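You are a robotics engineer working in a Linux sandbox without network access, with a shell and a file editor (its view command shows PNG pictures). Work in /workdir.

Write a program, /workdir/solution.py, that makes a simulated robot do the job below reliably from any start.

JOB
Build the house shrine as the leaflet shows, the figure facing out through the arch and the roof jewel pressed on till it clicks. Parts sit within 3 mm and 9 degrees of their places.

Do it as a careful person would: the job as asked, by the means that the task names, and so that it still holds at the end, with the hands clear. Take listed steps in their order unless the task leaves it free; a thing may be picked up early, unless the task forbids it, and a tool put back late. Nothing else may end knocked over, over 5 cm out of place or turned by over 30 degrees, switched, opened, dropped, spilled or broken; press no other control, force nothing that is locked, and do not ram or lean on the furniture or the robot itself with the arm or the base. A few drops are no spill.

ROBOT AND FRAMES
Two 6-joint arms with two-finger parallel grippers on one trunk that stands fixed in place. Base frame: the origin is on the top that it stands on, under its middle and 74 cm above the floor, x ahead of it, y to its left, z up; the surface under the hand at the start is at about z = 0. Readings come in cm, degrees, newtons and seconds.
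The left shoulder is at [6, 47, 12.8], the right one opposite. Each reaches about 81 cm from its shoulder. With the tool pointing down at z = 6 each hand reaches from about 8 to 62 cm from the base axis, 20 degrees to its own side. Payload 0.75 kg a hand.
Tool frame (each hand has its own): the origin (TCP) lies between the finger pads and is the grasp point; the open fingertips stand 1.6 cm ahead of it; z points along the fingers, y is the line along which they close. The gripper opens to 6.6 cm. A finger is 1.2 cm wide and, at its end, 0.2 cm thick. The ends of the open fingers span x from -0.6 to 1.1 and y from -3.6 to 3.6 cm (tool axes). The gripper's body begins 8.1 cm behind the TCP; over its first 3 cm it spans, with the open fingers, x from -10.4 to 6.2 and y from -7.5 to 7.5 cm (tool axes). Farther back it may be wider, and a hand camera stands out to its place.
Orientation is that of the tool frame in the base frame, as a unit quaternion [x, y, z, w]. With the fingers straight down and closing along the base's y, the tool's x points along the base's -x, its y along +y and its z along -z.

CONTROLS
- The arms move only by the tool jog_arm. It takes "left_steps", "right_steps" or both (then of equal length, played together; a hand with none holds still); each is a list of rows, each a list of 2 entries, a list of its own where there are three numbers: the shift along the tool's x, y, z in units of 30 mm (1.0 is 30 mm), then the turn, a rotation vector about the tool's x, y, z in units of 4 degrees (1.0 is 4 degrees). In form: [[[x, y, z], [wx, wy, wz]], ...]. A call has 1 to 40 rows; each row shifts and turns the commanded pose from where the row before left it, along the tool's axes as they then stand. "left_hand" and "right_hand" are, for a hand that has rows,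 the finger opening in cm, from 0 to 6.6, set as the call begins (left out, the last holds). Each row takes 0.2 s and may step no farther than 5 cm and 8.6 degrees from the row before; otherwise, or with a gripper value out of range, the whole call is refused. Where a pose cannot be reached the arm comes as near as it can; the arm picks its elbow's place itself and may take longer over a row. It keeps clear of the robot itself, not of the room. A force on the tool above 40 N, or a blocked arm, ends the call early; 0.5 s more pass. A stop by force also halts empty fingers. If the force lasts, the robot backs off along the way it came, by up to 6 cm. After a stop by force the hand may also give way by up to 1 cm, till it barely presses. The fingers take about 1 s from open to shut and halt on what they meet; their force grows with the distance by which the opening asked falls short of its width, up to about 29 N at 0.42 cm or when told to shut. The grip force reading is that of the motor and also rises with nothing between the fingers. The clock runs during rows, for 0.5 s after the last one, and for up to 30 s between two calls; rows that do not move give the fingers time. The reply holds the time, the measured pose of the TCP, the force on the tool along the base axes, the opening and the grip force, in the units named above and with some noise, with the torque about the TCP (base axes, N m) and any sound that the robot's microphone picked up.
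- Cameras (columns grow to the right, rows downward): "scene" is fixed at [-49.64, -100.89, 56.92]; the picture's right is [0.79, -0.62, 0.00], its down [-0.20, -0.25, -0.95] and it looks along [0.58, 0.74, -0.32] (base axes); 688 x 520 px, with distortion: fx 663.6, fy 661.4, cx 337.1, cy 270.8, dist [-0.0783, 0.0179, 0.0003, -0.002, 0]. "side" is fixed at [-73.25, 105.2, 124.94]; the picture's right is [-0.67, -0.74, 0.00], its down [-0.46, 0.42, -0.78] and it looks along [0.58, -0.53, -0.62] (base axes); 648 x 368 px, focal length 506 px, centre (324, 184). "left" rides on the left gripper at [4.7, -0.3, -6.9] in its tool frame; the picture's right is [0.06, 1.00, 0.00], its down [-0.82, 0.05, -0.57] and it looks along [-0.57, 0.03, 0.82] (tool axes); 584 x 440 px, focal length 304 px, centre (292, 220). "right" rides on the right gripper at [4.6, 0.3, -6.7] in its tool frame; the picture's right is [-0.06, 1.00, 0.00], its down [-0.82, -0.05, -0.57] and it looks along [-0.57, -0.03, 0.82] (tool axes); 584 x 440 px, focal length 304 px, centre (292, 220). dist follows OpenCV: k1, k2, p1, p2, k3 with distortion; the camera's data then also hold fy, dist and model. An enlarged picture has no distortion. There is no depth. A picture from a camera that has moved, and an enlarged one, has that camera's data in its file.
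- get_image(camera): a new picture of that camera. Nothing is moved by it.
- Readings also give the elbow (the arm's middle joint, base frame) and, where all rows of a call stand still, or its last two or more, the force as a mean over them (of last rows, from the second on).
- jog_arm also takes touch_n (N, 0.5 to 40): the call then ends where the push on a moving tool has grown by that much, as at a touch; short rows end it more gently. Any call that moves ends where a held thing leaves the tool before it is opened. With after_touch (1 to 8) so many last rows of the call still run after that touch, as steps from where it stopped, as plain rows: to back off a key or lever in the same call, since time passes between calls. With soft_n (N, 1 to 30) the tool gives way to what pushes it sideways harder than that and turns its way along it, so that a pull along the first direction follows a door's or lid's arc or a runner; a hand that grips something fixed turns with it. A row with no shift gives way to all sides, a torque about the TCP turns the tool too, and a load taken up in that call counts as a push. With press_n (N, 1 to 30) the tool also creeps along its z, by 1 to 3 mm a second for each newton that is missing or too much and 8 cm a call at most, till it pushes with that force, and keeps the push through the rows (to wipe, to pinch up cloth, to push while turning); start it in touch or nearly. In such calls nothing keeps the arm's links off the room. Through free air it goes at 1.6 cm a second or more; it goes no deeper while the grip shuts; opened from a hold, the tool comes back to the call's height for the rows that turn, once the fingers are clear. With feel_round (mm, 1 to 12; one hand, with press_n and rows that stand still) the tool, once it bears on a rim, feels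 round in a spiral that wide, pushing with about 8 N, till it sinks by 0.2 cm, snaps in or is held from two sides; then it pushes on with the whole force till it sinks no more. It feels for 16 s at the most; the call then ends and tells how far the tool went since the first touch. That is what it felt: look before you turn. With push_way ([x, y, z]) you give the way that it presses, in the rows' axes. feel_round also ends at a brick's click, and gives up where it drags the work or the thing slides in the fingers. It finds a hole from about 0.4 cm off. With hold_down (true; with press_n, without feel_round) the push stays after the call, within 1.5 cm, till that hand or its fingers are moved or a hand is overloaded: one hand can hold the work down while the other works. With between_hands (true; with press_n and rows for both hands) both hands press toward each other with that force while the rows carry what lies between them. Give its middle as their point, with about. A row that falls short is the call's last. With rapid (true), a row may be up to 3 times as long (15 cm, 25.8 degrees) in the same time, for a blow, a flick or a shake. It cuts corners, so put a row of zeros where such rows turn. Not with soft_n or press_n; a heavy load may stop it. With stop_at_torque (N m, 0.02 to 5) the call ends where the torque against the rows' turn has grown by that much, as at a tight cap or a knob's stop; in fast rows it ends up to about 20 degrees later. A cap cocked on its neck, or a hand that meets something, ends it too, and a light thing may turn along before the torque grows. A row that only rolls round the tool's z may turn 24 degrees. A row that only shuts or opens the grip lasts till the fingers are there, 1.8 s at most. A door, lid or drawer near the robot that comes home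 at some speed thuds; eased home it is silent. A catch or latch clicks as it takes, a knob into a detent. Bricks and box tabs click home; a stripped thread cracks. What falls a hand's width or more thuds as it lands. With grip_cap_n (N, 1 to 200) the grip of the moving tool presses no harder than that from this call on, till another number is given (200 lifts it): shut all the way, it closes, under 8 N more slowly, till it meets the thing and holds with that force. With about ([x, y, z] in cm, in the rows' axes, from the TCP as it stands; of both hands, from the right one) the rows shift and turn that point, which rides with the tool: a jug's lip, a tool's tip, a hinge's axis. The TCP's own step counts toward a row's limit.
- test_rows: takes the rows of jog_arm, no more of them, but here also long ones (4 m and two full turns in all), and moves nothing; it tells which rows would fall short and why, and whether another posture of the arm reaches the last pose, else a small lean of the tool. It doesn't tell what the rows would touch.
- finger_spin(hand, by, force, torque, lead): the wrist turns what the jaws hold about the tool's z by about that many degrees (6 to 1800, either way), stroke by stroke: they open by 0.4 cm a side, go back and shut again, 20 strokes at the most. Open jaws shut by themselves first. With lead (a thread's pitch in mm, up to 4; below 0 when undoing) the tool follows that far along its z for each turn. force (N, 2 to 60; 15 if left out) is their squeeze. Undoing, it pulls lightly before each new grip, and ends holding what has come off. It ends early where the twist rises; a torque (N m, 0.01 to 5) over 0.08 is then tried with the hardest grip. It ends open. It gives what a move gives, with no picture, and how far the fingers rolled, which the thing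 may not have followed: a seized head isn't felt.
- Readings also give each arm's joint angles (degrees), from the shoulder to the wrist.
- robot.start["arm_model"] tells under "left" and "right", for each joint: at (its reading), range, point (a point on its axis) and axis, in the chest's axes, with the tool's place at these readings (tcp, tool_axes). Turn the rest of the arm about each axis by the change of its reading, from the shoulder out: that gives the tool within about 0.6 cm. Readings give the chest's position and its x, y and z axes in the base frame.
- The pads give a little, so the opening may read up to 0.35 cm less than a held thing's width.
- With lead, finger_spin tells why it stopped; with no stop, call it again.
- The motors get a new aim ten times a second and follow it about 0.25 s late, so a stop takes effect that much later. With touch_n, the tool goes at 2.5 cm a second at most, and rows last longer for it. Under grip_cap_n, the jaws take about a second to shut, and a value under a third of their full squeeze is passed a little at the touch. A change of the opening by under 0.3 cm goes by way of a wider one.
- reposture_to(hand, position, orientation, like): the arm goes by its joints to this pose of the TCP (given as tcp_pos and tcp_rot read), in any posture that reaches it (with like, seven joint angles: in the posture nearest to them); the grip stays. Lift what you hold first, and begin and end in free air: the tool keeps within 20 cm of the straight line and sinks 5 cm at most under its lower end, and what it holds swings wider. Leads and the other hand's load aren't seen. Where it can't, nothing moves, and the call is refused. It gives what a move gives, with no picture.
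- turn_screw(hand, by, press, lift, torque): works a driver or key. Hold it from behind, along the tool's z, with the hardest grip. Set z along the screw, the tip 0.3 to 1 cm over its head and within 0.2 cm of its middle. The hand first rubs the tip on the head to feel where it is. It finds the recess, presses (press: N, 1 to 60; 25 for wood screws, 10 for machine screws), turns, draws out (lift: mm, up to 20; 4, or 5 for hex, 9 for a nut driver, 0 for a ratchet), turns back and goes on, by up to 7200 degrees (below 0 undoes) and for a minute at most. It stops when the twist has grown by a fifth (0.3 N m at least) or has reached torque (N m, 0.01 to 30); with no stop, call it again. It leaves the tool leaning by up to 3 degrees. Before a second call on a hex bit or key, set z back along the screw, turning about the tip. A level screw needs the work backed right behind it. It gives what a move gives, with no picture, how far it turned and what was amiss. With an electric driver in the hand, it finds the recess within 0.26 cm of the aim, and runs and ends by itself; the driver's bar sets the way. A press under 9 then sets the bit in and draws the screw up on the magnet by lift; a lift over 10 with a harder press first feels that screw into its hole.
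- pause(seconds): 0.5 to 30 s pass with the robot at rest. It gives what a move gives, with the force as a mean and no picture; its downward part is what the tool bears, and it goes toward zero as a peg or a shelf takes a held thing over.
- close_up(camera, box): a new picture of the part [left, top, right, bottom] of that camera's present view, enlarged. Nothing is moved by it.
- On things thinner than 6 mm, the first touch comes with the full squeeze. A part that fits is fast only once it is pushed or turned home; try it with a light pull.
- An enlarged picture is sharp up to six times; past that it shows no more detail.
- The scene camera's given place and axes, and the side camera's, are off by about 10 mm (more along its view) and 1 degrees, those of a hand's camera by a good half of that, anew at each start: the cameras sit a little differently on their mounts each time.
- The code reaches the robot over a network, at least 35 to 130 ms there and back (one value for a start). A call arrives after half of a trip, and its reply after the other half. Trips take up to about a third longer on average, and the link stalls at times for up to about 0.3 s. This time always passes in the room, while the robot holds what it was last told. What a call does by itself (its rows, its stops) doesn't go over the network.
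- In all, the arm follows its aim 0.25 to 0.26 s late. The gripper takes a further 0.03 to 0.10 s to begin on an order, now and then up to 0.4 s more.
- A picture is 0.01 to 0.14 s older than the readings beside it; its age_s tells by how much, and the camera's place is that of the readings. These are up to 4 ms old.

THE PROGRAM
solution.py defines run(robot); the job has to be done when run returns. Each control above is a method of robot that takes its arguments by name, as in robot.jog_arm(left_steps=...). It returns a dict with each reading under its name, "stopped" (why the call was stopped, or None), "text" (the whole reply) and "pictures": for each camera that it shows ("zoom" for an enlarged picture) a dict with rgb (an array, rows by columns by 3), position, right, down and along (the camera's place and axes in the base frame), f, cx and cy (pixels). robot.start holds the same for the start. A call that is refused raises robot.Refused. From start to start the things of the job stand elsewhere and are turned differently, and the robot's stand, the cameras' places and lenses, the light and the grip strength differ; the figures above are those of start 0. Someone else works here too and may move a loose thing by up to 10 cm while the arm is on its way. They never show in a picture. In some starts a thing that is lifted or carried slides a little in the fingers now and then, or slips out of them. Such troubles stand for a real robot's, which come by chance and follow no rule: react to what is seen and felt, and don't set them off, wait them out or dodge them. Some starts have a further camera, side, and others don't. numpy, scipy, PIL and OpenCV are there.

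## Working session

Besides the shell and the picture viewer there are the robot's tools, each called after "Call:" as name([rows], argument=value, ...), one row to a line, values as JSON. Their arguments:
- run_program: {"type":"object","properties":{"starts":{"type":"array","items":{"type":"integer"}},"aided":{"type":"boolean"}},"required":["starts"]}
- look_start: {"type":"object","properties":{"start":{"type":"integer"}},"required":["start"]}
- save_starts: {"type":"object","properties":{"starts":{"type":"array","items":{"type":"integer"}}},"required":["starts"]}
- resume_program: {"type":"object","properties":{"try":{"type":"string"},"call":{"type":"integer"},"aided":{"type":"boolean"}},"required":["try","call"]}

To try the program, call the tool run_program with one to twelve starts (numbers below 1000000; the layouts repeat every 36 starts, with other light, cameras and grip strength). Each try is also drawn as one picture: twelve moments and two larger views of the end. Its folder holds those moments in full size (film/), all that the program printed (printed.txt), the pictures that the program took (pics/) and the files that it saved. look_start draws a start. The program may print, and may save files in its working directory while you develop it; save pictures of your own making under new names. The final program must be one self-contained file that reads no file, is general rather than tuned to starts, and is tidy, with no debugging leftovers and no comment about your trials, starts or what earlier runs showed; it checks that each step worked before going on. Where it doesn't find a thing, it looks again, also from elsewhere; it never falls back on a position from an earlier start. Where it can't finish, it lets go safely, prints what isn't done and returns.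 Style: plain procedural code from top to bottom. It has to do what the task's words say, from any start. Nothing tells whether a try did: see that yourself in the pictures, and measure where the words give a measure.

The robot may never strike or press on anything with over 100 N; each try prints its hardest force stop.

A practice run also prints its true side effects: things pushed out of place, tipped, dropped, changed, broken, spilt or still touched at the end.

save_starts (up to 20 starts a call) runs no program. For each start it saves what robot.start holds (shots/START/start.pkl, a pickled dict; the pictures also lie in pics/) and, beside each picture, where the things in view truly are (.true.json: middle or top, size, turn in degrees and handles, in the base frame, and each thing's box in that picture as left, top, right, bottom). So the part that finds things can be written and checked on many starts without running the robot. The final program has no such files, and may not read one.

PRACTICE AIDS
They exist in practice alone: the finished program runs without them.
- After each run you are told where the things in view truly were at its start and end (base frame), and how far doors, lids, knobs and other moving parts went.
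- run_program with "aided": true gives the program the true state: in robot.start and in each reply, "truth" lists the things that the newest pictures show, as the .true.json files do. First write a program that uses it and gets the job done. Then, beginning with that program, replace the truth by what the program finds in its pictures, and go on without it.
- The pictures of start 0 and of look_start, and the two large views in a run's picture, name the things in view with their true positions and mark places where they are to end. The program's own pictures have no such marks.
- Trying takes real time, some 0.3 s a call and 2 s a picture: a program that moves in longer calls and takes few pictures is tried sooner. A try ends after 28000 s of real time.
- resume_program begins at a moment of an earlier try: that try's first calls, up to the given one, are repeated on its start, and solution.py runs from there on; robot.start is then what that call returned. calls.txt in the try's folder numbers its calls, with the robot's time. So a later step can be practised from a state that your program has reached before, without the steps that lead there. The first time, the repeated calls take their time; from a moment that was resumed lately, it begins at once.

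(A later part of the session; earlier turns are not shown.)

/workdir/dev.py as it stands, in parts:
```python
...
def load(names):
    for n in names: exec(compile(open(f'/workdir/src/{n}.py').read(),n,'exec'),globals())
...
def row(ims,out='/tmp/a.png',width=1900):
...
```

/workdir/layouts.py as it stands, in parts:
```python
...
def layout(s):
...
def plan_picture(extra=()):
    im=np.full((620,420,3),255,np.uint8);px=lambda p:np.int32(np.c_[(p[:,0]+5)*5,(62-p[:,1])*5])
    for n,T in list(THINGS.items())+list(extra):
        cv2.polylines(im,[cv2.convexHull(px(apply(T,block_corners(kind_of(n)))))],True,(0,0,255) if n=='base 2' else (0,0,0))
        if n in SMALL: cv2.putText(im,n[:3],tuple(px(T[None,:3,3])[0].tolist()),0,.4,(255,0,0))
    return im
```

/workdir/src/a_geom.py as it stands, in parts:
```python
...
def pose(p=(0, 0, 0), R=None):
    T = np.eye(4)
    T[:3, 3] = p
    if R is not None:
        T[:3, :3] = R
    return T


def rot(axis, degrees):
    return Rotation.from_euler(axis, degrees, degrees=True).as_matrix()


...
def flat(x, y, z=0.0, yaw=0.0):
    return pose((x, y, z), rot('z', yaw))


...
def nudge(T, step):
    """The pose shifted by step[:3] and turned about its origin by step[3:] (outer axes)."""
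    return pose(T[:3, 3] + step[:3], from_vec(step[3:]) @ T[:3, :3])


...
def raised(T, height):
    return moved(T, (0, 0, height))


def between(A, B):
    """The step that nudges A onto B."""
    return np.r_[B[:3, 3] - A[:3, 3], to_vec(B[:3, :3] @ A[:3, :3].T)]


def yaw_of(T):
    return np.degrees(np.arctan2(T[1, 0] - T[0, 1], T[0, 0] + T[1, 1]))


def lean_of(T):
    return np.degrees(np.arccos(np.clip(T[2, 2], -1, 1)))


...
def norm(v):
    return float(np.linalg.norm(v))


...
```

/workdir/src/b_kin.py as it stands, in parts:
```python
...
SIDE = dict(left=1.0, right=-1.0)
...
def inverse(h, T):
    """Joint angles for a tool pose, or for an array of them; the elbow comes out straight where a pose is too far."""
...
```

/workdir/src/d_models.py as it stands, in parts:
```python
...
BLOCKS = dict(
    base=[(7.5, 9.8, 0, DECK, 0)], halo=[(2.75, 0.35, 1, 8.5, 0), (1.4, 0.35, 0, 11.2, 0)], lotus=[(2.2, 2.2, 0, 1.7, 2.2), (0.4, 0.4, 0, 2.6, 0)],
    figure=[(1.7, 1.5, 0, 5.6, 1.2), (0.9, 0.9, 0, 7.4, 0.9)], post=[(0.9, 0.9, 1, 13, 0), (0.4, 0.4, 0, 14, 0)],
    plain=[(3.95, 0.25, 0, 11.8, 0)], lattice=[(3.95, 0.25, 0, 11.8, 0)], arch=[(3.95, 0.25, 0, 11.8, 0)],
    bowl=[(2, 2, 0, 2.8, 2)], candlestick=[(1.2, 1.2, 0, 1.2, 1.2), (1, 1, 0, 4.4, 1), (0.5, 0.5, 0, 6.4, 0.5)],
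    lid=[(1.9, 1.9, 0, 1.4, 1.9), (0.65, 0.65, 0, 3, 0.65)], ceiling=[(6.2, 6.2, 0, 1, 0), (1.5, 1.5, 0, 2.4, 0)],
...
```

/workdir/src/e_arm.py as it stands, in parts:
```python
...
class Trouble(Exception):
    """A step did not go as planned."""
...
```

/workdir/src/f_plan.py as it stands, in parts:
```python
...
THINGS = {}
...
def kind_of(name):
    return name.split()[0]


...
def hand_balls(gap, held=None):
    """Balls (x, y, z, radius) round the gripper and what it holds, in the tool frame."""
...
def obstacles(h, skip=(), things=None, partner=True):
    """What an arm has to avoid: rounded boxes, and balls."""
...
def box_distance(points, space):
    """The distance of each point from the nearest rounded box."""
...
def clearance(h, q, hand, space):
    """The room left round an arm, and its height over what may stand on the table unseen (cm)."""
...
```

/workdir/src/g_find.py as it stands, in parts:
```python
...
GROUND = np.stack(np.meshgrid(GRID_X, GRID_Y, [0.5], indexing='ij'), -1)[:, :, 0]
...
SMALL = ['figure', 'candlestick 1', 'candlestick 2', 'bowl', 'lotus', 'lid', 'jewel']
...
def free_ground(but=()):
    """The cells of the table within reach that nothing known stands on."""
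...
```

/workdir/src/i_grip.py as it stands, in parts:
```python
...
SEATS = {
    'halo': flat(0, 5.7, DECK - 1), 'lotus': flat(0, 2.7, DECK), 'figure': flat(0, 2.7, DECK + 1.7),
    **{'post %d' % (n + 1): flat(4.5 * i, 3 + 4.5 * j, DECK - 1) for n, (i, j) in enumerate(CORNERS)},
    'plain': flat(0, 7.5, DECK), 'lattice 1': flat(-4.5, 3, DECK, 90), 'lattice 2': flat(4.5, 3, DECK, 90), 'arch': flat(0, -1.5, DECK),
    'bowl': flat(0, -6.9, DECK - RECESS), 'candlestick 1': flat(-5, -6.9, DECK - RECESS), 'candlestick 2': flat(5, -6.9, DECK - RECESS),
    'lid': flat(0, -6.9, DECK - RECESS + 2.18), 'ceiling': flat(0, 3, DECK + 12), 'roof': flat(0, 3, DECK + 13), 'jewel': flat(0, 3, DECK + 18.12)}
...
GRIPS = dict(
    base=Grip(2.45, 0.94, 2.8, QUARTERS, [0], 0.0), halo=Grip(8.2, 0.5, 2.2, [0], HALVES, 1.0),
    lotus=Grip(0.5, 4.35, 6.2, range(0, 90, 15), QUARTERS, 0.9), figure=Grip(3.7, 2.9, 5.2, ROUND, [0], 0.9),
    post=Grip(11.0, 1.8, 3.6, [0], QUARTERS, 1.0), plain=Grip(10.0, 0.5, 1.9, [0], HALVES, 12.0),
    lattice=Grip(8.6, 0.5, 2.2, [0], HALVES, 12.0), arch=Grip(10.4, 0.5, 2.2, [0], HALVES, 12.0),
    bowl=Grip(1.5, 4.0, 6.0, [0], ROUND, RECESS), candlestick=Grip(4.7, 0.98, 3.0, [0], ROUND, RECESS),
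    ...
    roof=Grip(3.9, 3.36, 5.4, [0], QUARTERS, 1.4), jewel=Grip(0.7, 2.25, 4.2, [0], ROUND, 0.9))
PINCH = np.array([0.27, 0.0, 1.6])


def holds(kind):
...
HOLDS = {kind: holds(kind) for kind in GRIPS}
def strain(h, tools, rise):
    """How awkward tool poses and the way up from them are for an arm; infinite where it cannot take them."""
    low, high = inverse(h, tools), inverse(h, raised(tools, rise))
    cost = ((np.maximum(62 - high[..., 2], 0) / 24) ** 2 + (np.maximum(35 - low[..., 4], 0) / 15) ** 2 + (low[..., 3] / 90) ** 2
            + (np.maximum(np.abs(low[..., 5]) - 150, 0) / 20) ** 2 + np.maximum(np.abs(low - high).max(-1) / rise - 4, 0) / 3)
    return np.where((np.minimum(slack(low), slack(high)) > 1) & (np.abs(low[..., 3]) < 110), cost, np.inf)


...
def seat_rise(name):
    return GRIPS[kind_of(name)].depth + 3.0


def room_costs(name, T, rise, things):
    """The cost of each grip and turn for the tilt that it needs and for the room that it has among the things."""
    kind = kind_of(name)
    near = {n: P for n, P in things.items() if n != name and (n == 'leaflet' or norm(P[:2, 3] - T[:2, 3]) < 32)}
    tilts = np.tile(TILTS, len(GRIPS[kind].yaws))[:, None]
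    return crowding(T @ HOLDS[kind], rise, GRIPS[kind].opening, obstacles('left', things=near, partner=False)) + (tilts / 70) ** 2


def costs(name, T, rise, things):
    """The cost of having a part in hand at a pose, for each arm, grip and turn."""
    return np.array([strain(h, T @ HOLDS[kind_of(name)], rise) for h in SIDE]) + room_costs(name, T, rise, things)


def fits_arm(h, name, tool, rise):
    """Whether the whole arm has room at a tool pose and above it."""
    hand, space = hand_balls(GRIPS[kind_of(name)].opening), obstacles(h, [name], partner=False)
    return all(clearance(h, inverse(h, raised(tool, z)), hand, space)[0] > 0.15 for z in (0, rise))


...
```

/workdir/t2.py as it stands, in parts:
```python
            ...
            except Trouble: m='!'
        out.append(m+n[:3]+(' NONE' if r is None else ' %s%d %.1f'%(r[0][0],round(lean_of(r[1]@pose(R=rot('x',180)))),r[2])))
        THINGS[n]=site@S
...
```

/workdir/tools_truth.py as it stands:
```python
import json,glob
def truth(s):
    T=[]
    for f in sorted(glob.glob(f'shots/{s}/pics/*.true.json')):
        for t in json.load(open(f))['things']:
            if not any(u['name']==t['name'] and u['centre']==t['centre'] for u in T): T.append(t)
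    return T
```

View /tmp/a.png

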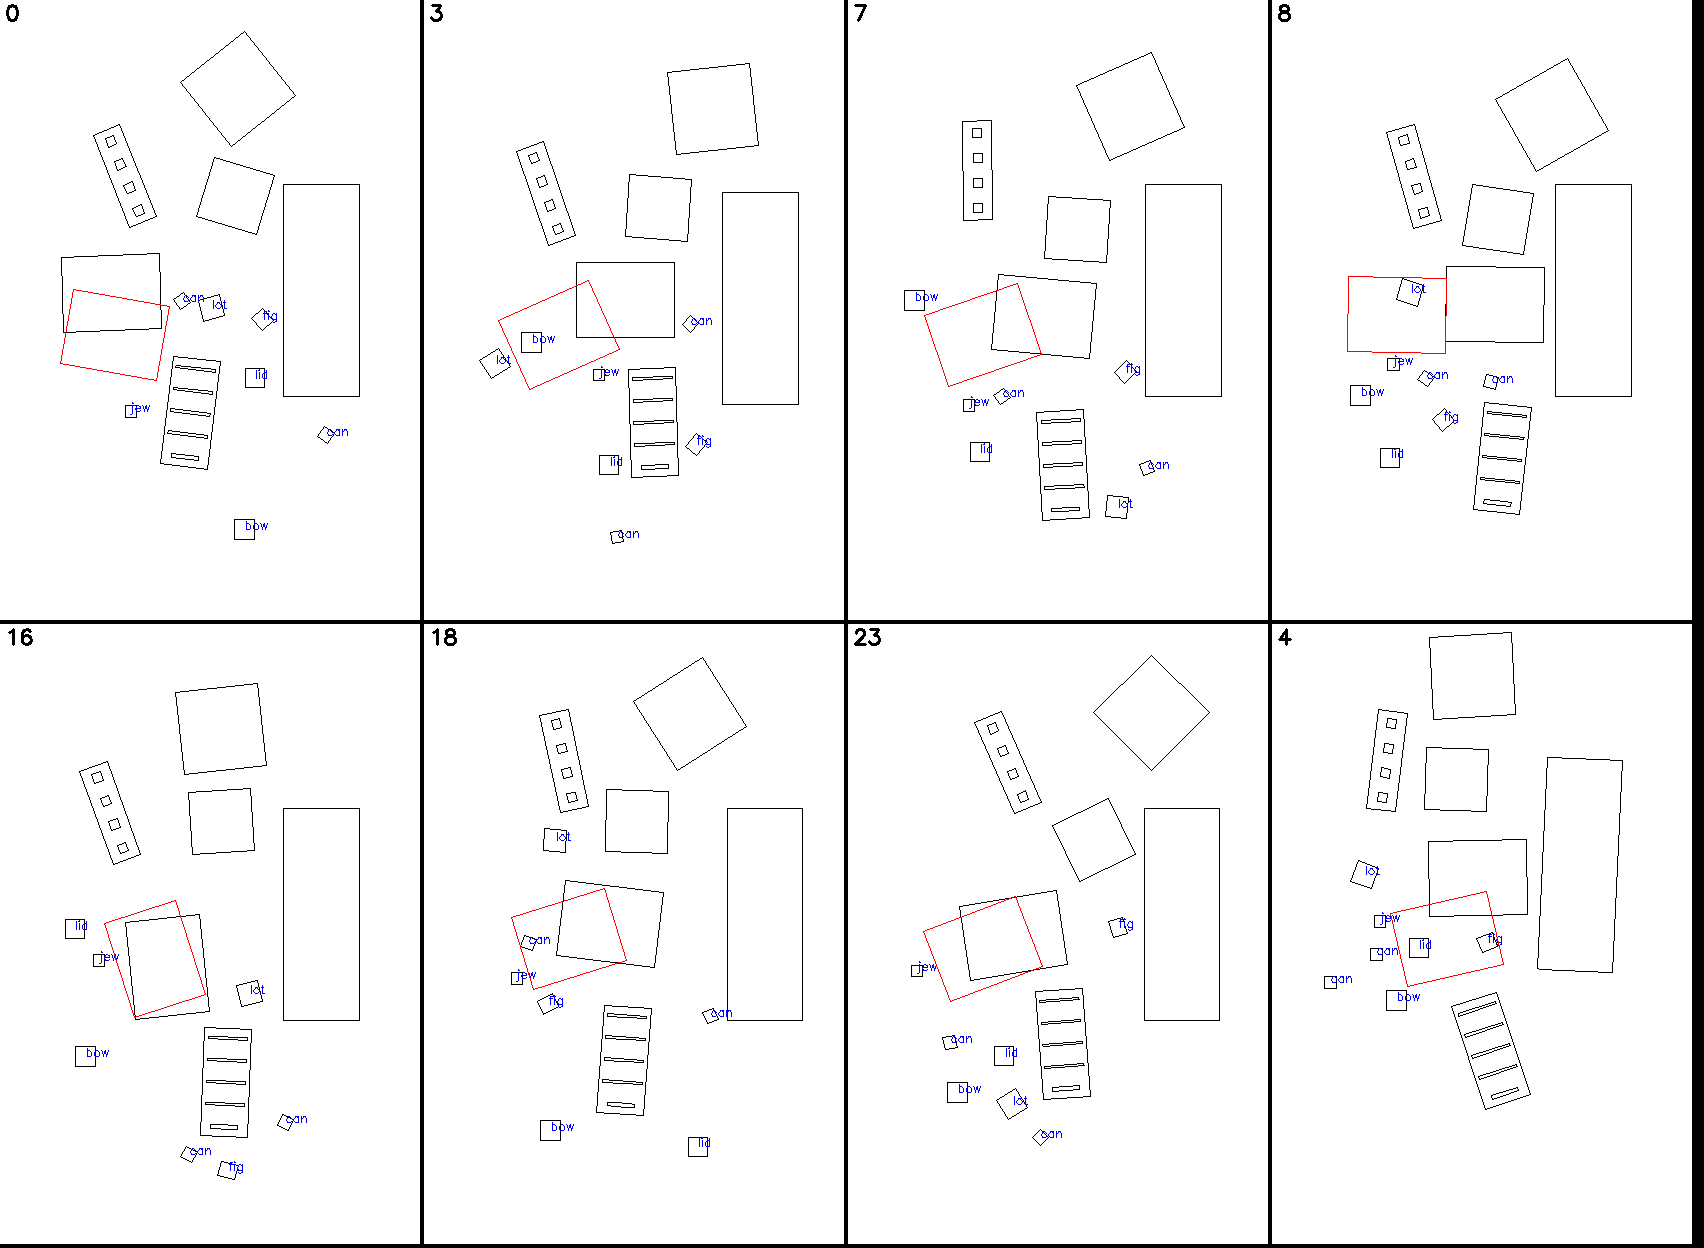

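```bash
cd /workdir; python - <<'E'
p='/workdir/src/i_grip.py';s=open(p).read()
a=s.index('def fits_arm')
s=s[:a]+'''def fits_arm(h, name, tool, rise, things):
    """Whether the whole arm has room at a tool pose and above it."""
    hand, space = hand_balls(GRIPS[kind_of(name)].opening), obstacles(h, [name], things, partner=False)
    return all(clearance(h, inverse(h, raised(tool, z)), hand, space)[0] > 0.15 for z in (0, rise))


def choose_grip(name, target, rise, things):
    """The cost, the arm and the hold that best suit both picking a part up and putting it at the target."""
    hold, hands = HOLDS[kind_of(name)], list(SIDE)
    pick, place = costs(name, things[name], LIFT, things), costs(name, target, rise, things)
    for _ in range(60):
        total = pick + place.min(2, keepdims=True)
        arm, grip, first = np.unravel_index(total.argmin(), total.shape)
        last = place[arm, grip].argmin()
        if np.isinf(total.min()):
            break
        if not fits_arm(hands[arm], name, target @ hold[grip, last], rise, things):
            place[arm, grip, last] = np.inf
        elif not fits_arm(hands[arm], name, things[name] @ hold[grip, first], LIFT, things):
            pick[arm, grip, first] = np.inf
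        else:
            return total.min(), hands[arm], hold[grip, first]
    return np.inf, None, None


def foreseen(site, name):
    """The things as they will stand when it is a part's turn."""
    earlier = list(SEATS)[:list(SEATS).index(name)]
    return {**THINGS, 'base': site, **{part: site @ SEATS[part] for part in earlier}}


def covered(poses, name):
    """Points spread over the ground that a thing covers at each of some poses."""
    a, b = BLOCKS[kind_of(name)][0][:2]
    points = np.array(list(product(np.linspace(-a, a, 2 + int(a)), np.linspace(-b, b, 2 + int(b)), [0.5], [1])))
    return (poses[..., :3, :] @ points.T).swapaxes(-1, -2)


def gaps(points, names):
    """How far each of an array of points stays from the named things."""
    space = obstacles('left', things={n: THINGS[n] for n in names}, partner=False)
    return box_distance(points.reshape(-1, 3), space).reshape(points.shape[:-1])


def way(A, B):
    """Poses on the straight way from one to another."""
    step = between(A, B)
    return np.array([nudge(A, step * share) for share in np.linspace(0, 1, 2 + int(norm(step[:3]) / 2 + norm(step[3:]) * 6))])


def resting_place(name, site):
    """A free place on the table, off the base's way to its site, where a part can be put down and taken to its seat from."""
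    kind, here, seat, later = kind_of(name), THINGS[name], site @ SEATS[name], foreseen(site, name)
    spots = GROUND[::6, ::6][free_ground([name])[::6, ::6]]
    swept = covered(way(THINGS['base'], site), 'base').reshape(-1, 3)
    room = np.minimum(gaps(spots, set(THINGS) - {name}), cdist(spots, swept).min(1) - 1) - BLOCKS[kind][0][0]
    keep = (room > 2.5) & (spots[:, 0] > 12) & (np.abs(spots[:, 1]) < 40)
    turns = range(0, 360 // len(GRIPS[kind].turns), 45)
    places = np.array([flat(x, y, 0, yaw) for x, y, _ in spots[keep] for yaw in turns])
    there = np.array([strain(h, places[:, None, None] @ HOLDS[kind], LIFT) for h in SIDE]).min(3)
    total = 8 / np.minimum(np.repeat(room[keep], len(turns)), 8) + np.linalg.norm(places[:, :2, 3] - here[:2, 3], axis=1) / 50
    for T, rise, things in ((here, LIFT, THINGS), (seat, seat_rise(name), later)):
        total = total + (there + costs(name, T, rise, things).min(2)[:, None]).min((0, 2))
    for T in places[np.argsort(total)[:12]]:
        if choose_grip(name, T, LIFT, THINGS)[1] and choose_grip(name, seat, seat_rise(name), {**later, name: T})[1]:
            return T
    raise Trouble('no place to put the %s down' % name)


def site_cost(site, blockers):
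    """The cost of building at a site, and all small parts that have to be put elsewhere first."""
    total, blockers = 0.0, list(blockers)
    for name, seat in SEATS.items():
        things = {n: T for n, T in foreseen(site, name).items() if n == name or n not in blockers or T is not THINGS[n]}
        cost = np.inf if name in blockers else choose_grip(name, site @ seat, seat_rise(name), things)[0]
        if name in SMALL and cost > 3.5:
            aside = choose_grip(name, site @ seat, seat_rise(name), {**things, name: raised(site @ seat, 0.5)})[0]
            if name in blockers or aside + SHIFT_COST < cost:
                cost, blockers = aside + SHIFT_COST, blockers + [name] * (name not in blockers)
        total += min(cost, 40)
    return total, blockers


def building_site():
    """The place for the base from which the arms best reach all seats, and the small parts that are in the way there."""
    here, fixed = THINGS['base'], set(THINGS) - set(SMALL) - {'base'}
    sites = np.array([here] + [flat(x, y, 0, yaw_of(here) + turn) for x, y, turn in product(range(16, 42, 2), range(-13, 11, 2), range(-24, 25, 12))])
    points = covered(sites, 'base')
    room = np.minimum(gaps(points, fixed), np.linalg.norm(points, axis=2) - 7).min(1)
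    sites, room = (a[(room > 1.2) | (np.arange(len(room)) == 0)] for a in (sites, room))
    effort = 6 / np.clip(room, 1, 6) + [norm(between(here, T) * (1, 1, 1, 12, 12, 12)) / 12 + 1.5 * (n > 0) for n, T in enumerate(sites)]
    total = effort.copy()
    for name, seat in SEATS.items():
        things = foreseen(np.eye(4), name)
        built = {n: T for n, T in things.items() if T is not THINGS[n]}
        pick = costs(name, THINGS[name], LIFT, {n: T for n, T in things.items() if n not in built}).min(2)
        if name in SMALL:
            pick = np.minimum(pick, min(pick.min(), 9) + SHIFT_COST)
        place = np.array([strain(h, (sites @ seat)[:, None, None] @ HOLDS[kind_of(name)], seat_rise(name)) for h in SIDE])
        place = place + room_costs(name, seat, seat_rise(name), built)
        total += np.minimum((place.min(3) + pick[:, None]).min((0, 2)), 40)
    options, checked = [], []
    for n in np.argsort(total)[:200]:
        swept = covered(way(here, sites[n]), 'base')
        if n == 0 or gaps(swept, fixed).min() > min(1.0, room[0] - 0.3):
            blockers = [name for name in SMALL if n and gaps(swept, [name]).min() < 1.2]
            options.append((total[n] + SHIFT_COST * len(blockers), n, blockers))
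    for _, n, blockers in sorted(options):
        if len(checked) > 5 and min(checked)[0] < 45 or len(checked) > 20:
            break
        if all(norm(between(sites[n], sites[m]) * (1, 1, 1, 12, 12, 12)) > 3 for _, m, _ in checked):
            if n == 0 or choose_grip('base', sites[n], LIFT, {k: T for k, T in THINGS.items() if k not in blockers})[1]:
                cost, blockers = site_cost(sites[n], blockers)
                checked.append((cost + effort[n], n, blockers))
    _, n, blockers = min(checked, default=(0, 0, []))
    return sites[n], blockers
'''
s=s.replace("PINCH = np.array([0.27, 0.0, 1.6])","PINCH = np.array([0.27, 0.0, 1.6])\nLIFT = 3.5\nSHIFT_COST = 2.5")
open(p,'w').write(s)
E
cat > t.py <<'E'
from layouts import *
import time,sys
ims=[]
for s in eval(sys.argv[1]):
    layout(s);t=time.process_time()
    site,bl=building_site();t=time.process_time()-t
    print(s,THINGS['base'][:2,3],round(yaw_of(THINGS['base'])),'->',site[:2,3],round(yaw_of(site)),bl,'%.1fs'%t,end='')
    for n in bl:
        try: THINGS[n]=resting_place(n,site)
        except Trouble as e: print(e,end='')
    ims.append(plan_picture([('base 2',site)]));cv2.putText(ims[-1],str(s),(5,20),0,.7,(0,0,0),2)
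    THINGS['base']=site;out=[]
    for n,S in SEATS.items():
        c,h,H=choose_grip(n,site@S,seat_rise(n),THINGS)
        if c>(3.2 if n=='plain' else 2): out.append(n[:3]+(' NONE' if h is None else ' %s%d %.1f'%(h[0],round(lean_of(H@pose(R=rot('x',180)))),c)))
        THINGS[n]=site@S
    print('  ',', '.join(out),flush=True)
row(ims,sys.argv[2],width=1700)
E
python t.py "range(0,18)" /tmp/a.png > /tmp/o1.txt & python t.py "range(18,36)" /tmp/b.png > /tmp/o2.txt; wait; cat /tmp/o1.txt /tmp/o2.txt
```

```text
0 [17.3  3.4] -88 -> [20. -1.] -76 ['candlestick 1'] 14.1s   lat r24 3.2
1 [21.42  1.18] -65 -> [20. -7.] -53 [] 16.2s   fig r18 2.2
2 [35.8   2.64] -85 -> [28. -3.] -73 ['bowl'] 14.3s   pla r36 3.7, lat r24 2.8
3 [35.2  2.1] -90 -> [22. -3.] -78 ['bowl'] 13.1s   lat r24 2.2, jew r36 2.1
4 [36.21 11.25] -89 -> [30. -1.] -77 ['figure', 'lid'] 13.6s   pla r36 4.5, lat r36 4.4
5 [40.2 -1.3] 90 -> [24. -5.] 102 [] 13.5s   jew r36 2.2
6 [34.81 -1.42] -97 -> [20. -3.] -85 ['lotus'] 12.4s   lat r24 2.5
7 [34.2 -1.3] -95 -> [24. -5.] -71 [] 14.0s   
8 [39.6  1.1] -91 -> [22. -3.] -79 ['lotus', 'jewel'] 15.6s   lat r24 2.3
9 [40.4 -0.7] -78 -> [24. -3.] -78 ['figure', 'jewel'] 13.5s   lat r24 2.5
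10 [41.6  1.3] 84 -> [24. -5.] 108 ['figure', 'lotus', 'lid'] 15.5s   
11 [35.5  3. ] -89 -> [22. -3.] -77 ['candlestick 1'] 15.1s   lat r24 2.2
12 [34.1  1.8] -93 -> [26. -5.] -69 [] 15.6s   pla r36 3.3
13 [39.7 -1.1] -98 -> [22. -5.] -74 ['lotus'] 17.4s   
14 [40.7  0.3] -88 -> [22. -5.] -64 ['candlestick 1', 'candlestick 2'] 15.7s   
15 [22.4  5.5] 103 -> [20.  1.] 103 [] 13.9s   lat r24 3.5
16 [28.5 -6.6] -174 -> [28.5 -6.6] -174 [] 14.1s   pos r36 2.6
17 [31.3  0.3] -4 -> [22. -7.] 20 [] 15.9s   
18 [32.2  2. ] 83 -> [30. -3.] 107 [] 15.6s   bow r36 2.6
19 [34.9  8.9] -77 -> [20.  1.] -65 ['figure', 'bowl'] 11.0s   pla r36 3.7, lat r36 3.5
20 [14.2  1.9] 178 -> [20. -3.] -158 [] 12.0s   
21 [34.  -1.8] -94 -> [22. -5.] -82 ['lid'] 12.8s   
22 [39.1 -4.9] 60 -> [26. -9.] 84 [] 13.5s   
23 [28.1 -0.3] 99 -> [26. -3.] 111 [] 12.6s   fig r36 2.4
24 [37.8  1.3] 91 -> [24. -3.] 103 ['candlestick 2'] 12.3s   
25 [34.1 -2.1] 111 -> [28. -5.] 99 [] 13.7s   
26 [40.6  4.7] 96 -> [26. -5.] 108 ['lotus', 'jewel'] 16.3s   
27 [38.4 -1. ] -86 -> [22. -7.] -62 ['figure', 'candlestick 1'] 13.4s   
28 [38.1  0.9] -12 -> [32. -5.] 12 ['lotus'] 15.4s   pla r36 3.9, lat r24 2.7
29 [17.9  4.3] 8 -> [18. -1.] 20 [] 15.4s   pla r36 4.4
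30 [32.7  1.8] -91 -> [22. -5.] -67 ['candlestick 1'] 13.8s   
31 [37.9  2.4] -90 -> [22. -7.] -66 ['lotus'] 17.8s   
32 [29.6  6.8] -91 -> [22.  1.] -79 [] 17.1s   pla r36 3.3, lat r36 4.8
33 [30.5  1.1] -78 -> [24. -3.] -78 [] 16.8s   lat r24 2.5
34 [35.2  0.3] -93 -> [22. -5.] -81 ['lid'] 16.8s   
35 [39.6  0.2] -78 -> [24. -5.] -78 ['candlestick 1'] 14.9s   
```

```bash
cd /workdir; ls runs/018_start1 runs/018_start1/pics | head -20; head -12 runs/018_start1/calls.txt | cut -c1-220; tail -3 runs/018_start1/calls.txt | cut -c1-220; python - <<'E'
import pickle
s=pickle.load(open('shots/0/start.pkl','rb'));print(s.keys());print(s['text'][:1500])
E
```

```text
runs/018_start1:
calls.txt
film
film.png
log.pkl
pics
printed.txt
solution.py

runs/018_start1/pics:
000_left.json
000_left.png
000_right.json
000_right.png
000_scene.json
000_scene.png
000_side.json
000_side.png
004_left.json
004_left.png
1 2.3 s jog_arm
2 5.1 s jog_arm
3 5.2 s get_image
4 10.5 s jog_arm
5 10.6 s get_image
6 19.7 s jog_arm
7 19.9 s get_image
8 25.4 s jog_arm
9 25.5 s get_image
10 30.8 s jog_arm
11 30.9 s get_image
12 34.8 s jog_arm
93 285.1 s close_up
94 291.7 s jog_arm
95 291.9 s close_up
dict_keys(['stopped', 'text', 'time_s', 'left_tcp_pos', 'left_tcp_rot', 'left_ft_force', 'left_wrist_torque', 'left_finger_gap', 'left_gripper_force', 'left_joint angles', 'left_elbow', 'right_tcp_pos', 'right_tcp_rot', 'right_ft_force', 'right_wrist_torque', 'right_finger_gap', 'right_gripper_force', 'right_joint angles', 'right_elbow', 'chest position', 'chest axes', 'pictures', 'arm_model'])
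time_s: 0.0
left_tcp_pos: [33.02, 12.76, 21.69]
left_tcp_rot: [0.0, 1.0, 0.005, -0.004]
left_ft_force: [-0.4, -0.5, 0.5]
left_wrist_torque: [0.0, -0.01, 0.0]
left_finger_gap: 6.62
left_gripper_force: 0.0
left_joint angles: [51.7, 15.9, 0.0, 70.9, 0.1, 94.0, 51.6]
left_elbow: [14.69, 36.17, 39.92]
right_tcp_pos: [33.36, -11.85, 24.52]
right_tcp_rot: [-0.001, 1.0, -0.005, -0.003]
right_ft_force: [0.6, -0.2, -0.3]
right_wrist_torque: [-0.01, 0.02, 0.02]
right_finger_gap: 6.58
right_gripper_force: 0.0
right_joint angles: [52.1, 18.6, 0.0, 61.5, 0.0, 100.6, 51.9]
right_elbow: [15.38, -34.89, 39.52]
chest position: [0.0, -0.02, 12.79]
chest axes: [[1.0, 0.0004, 0.0], [-0.0004, 1.0, 0.0], [0.0, 0.0, 1.0]]
```

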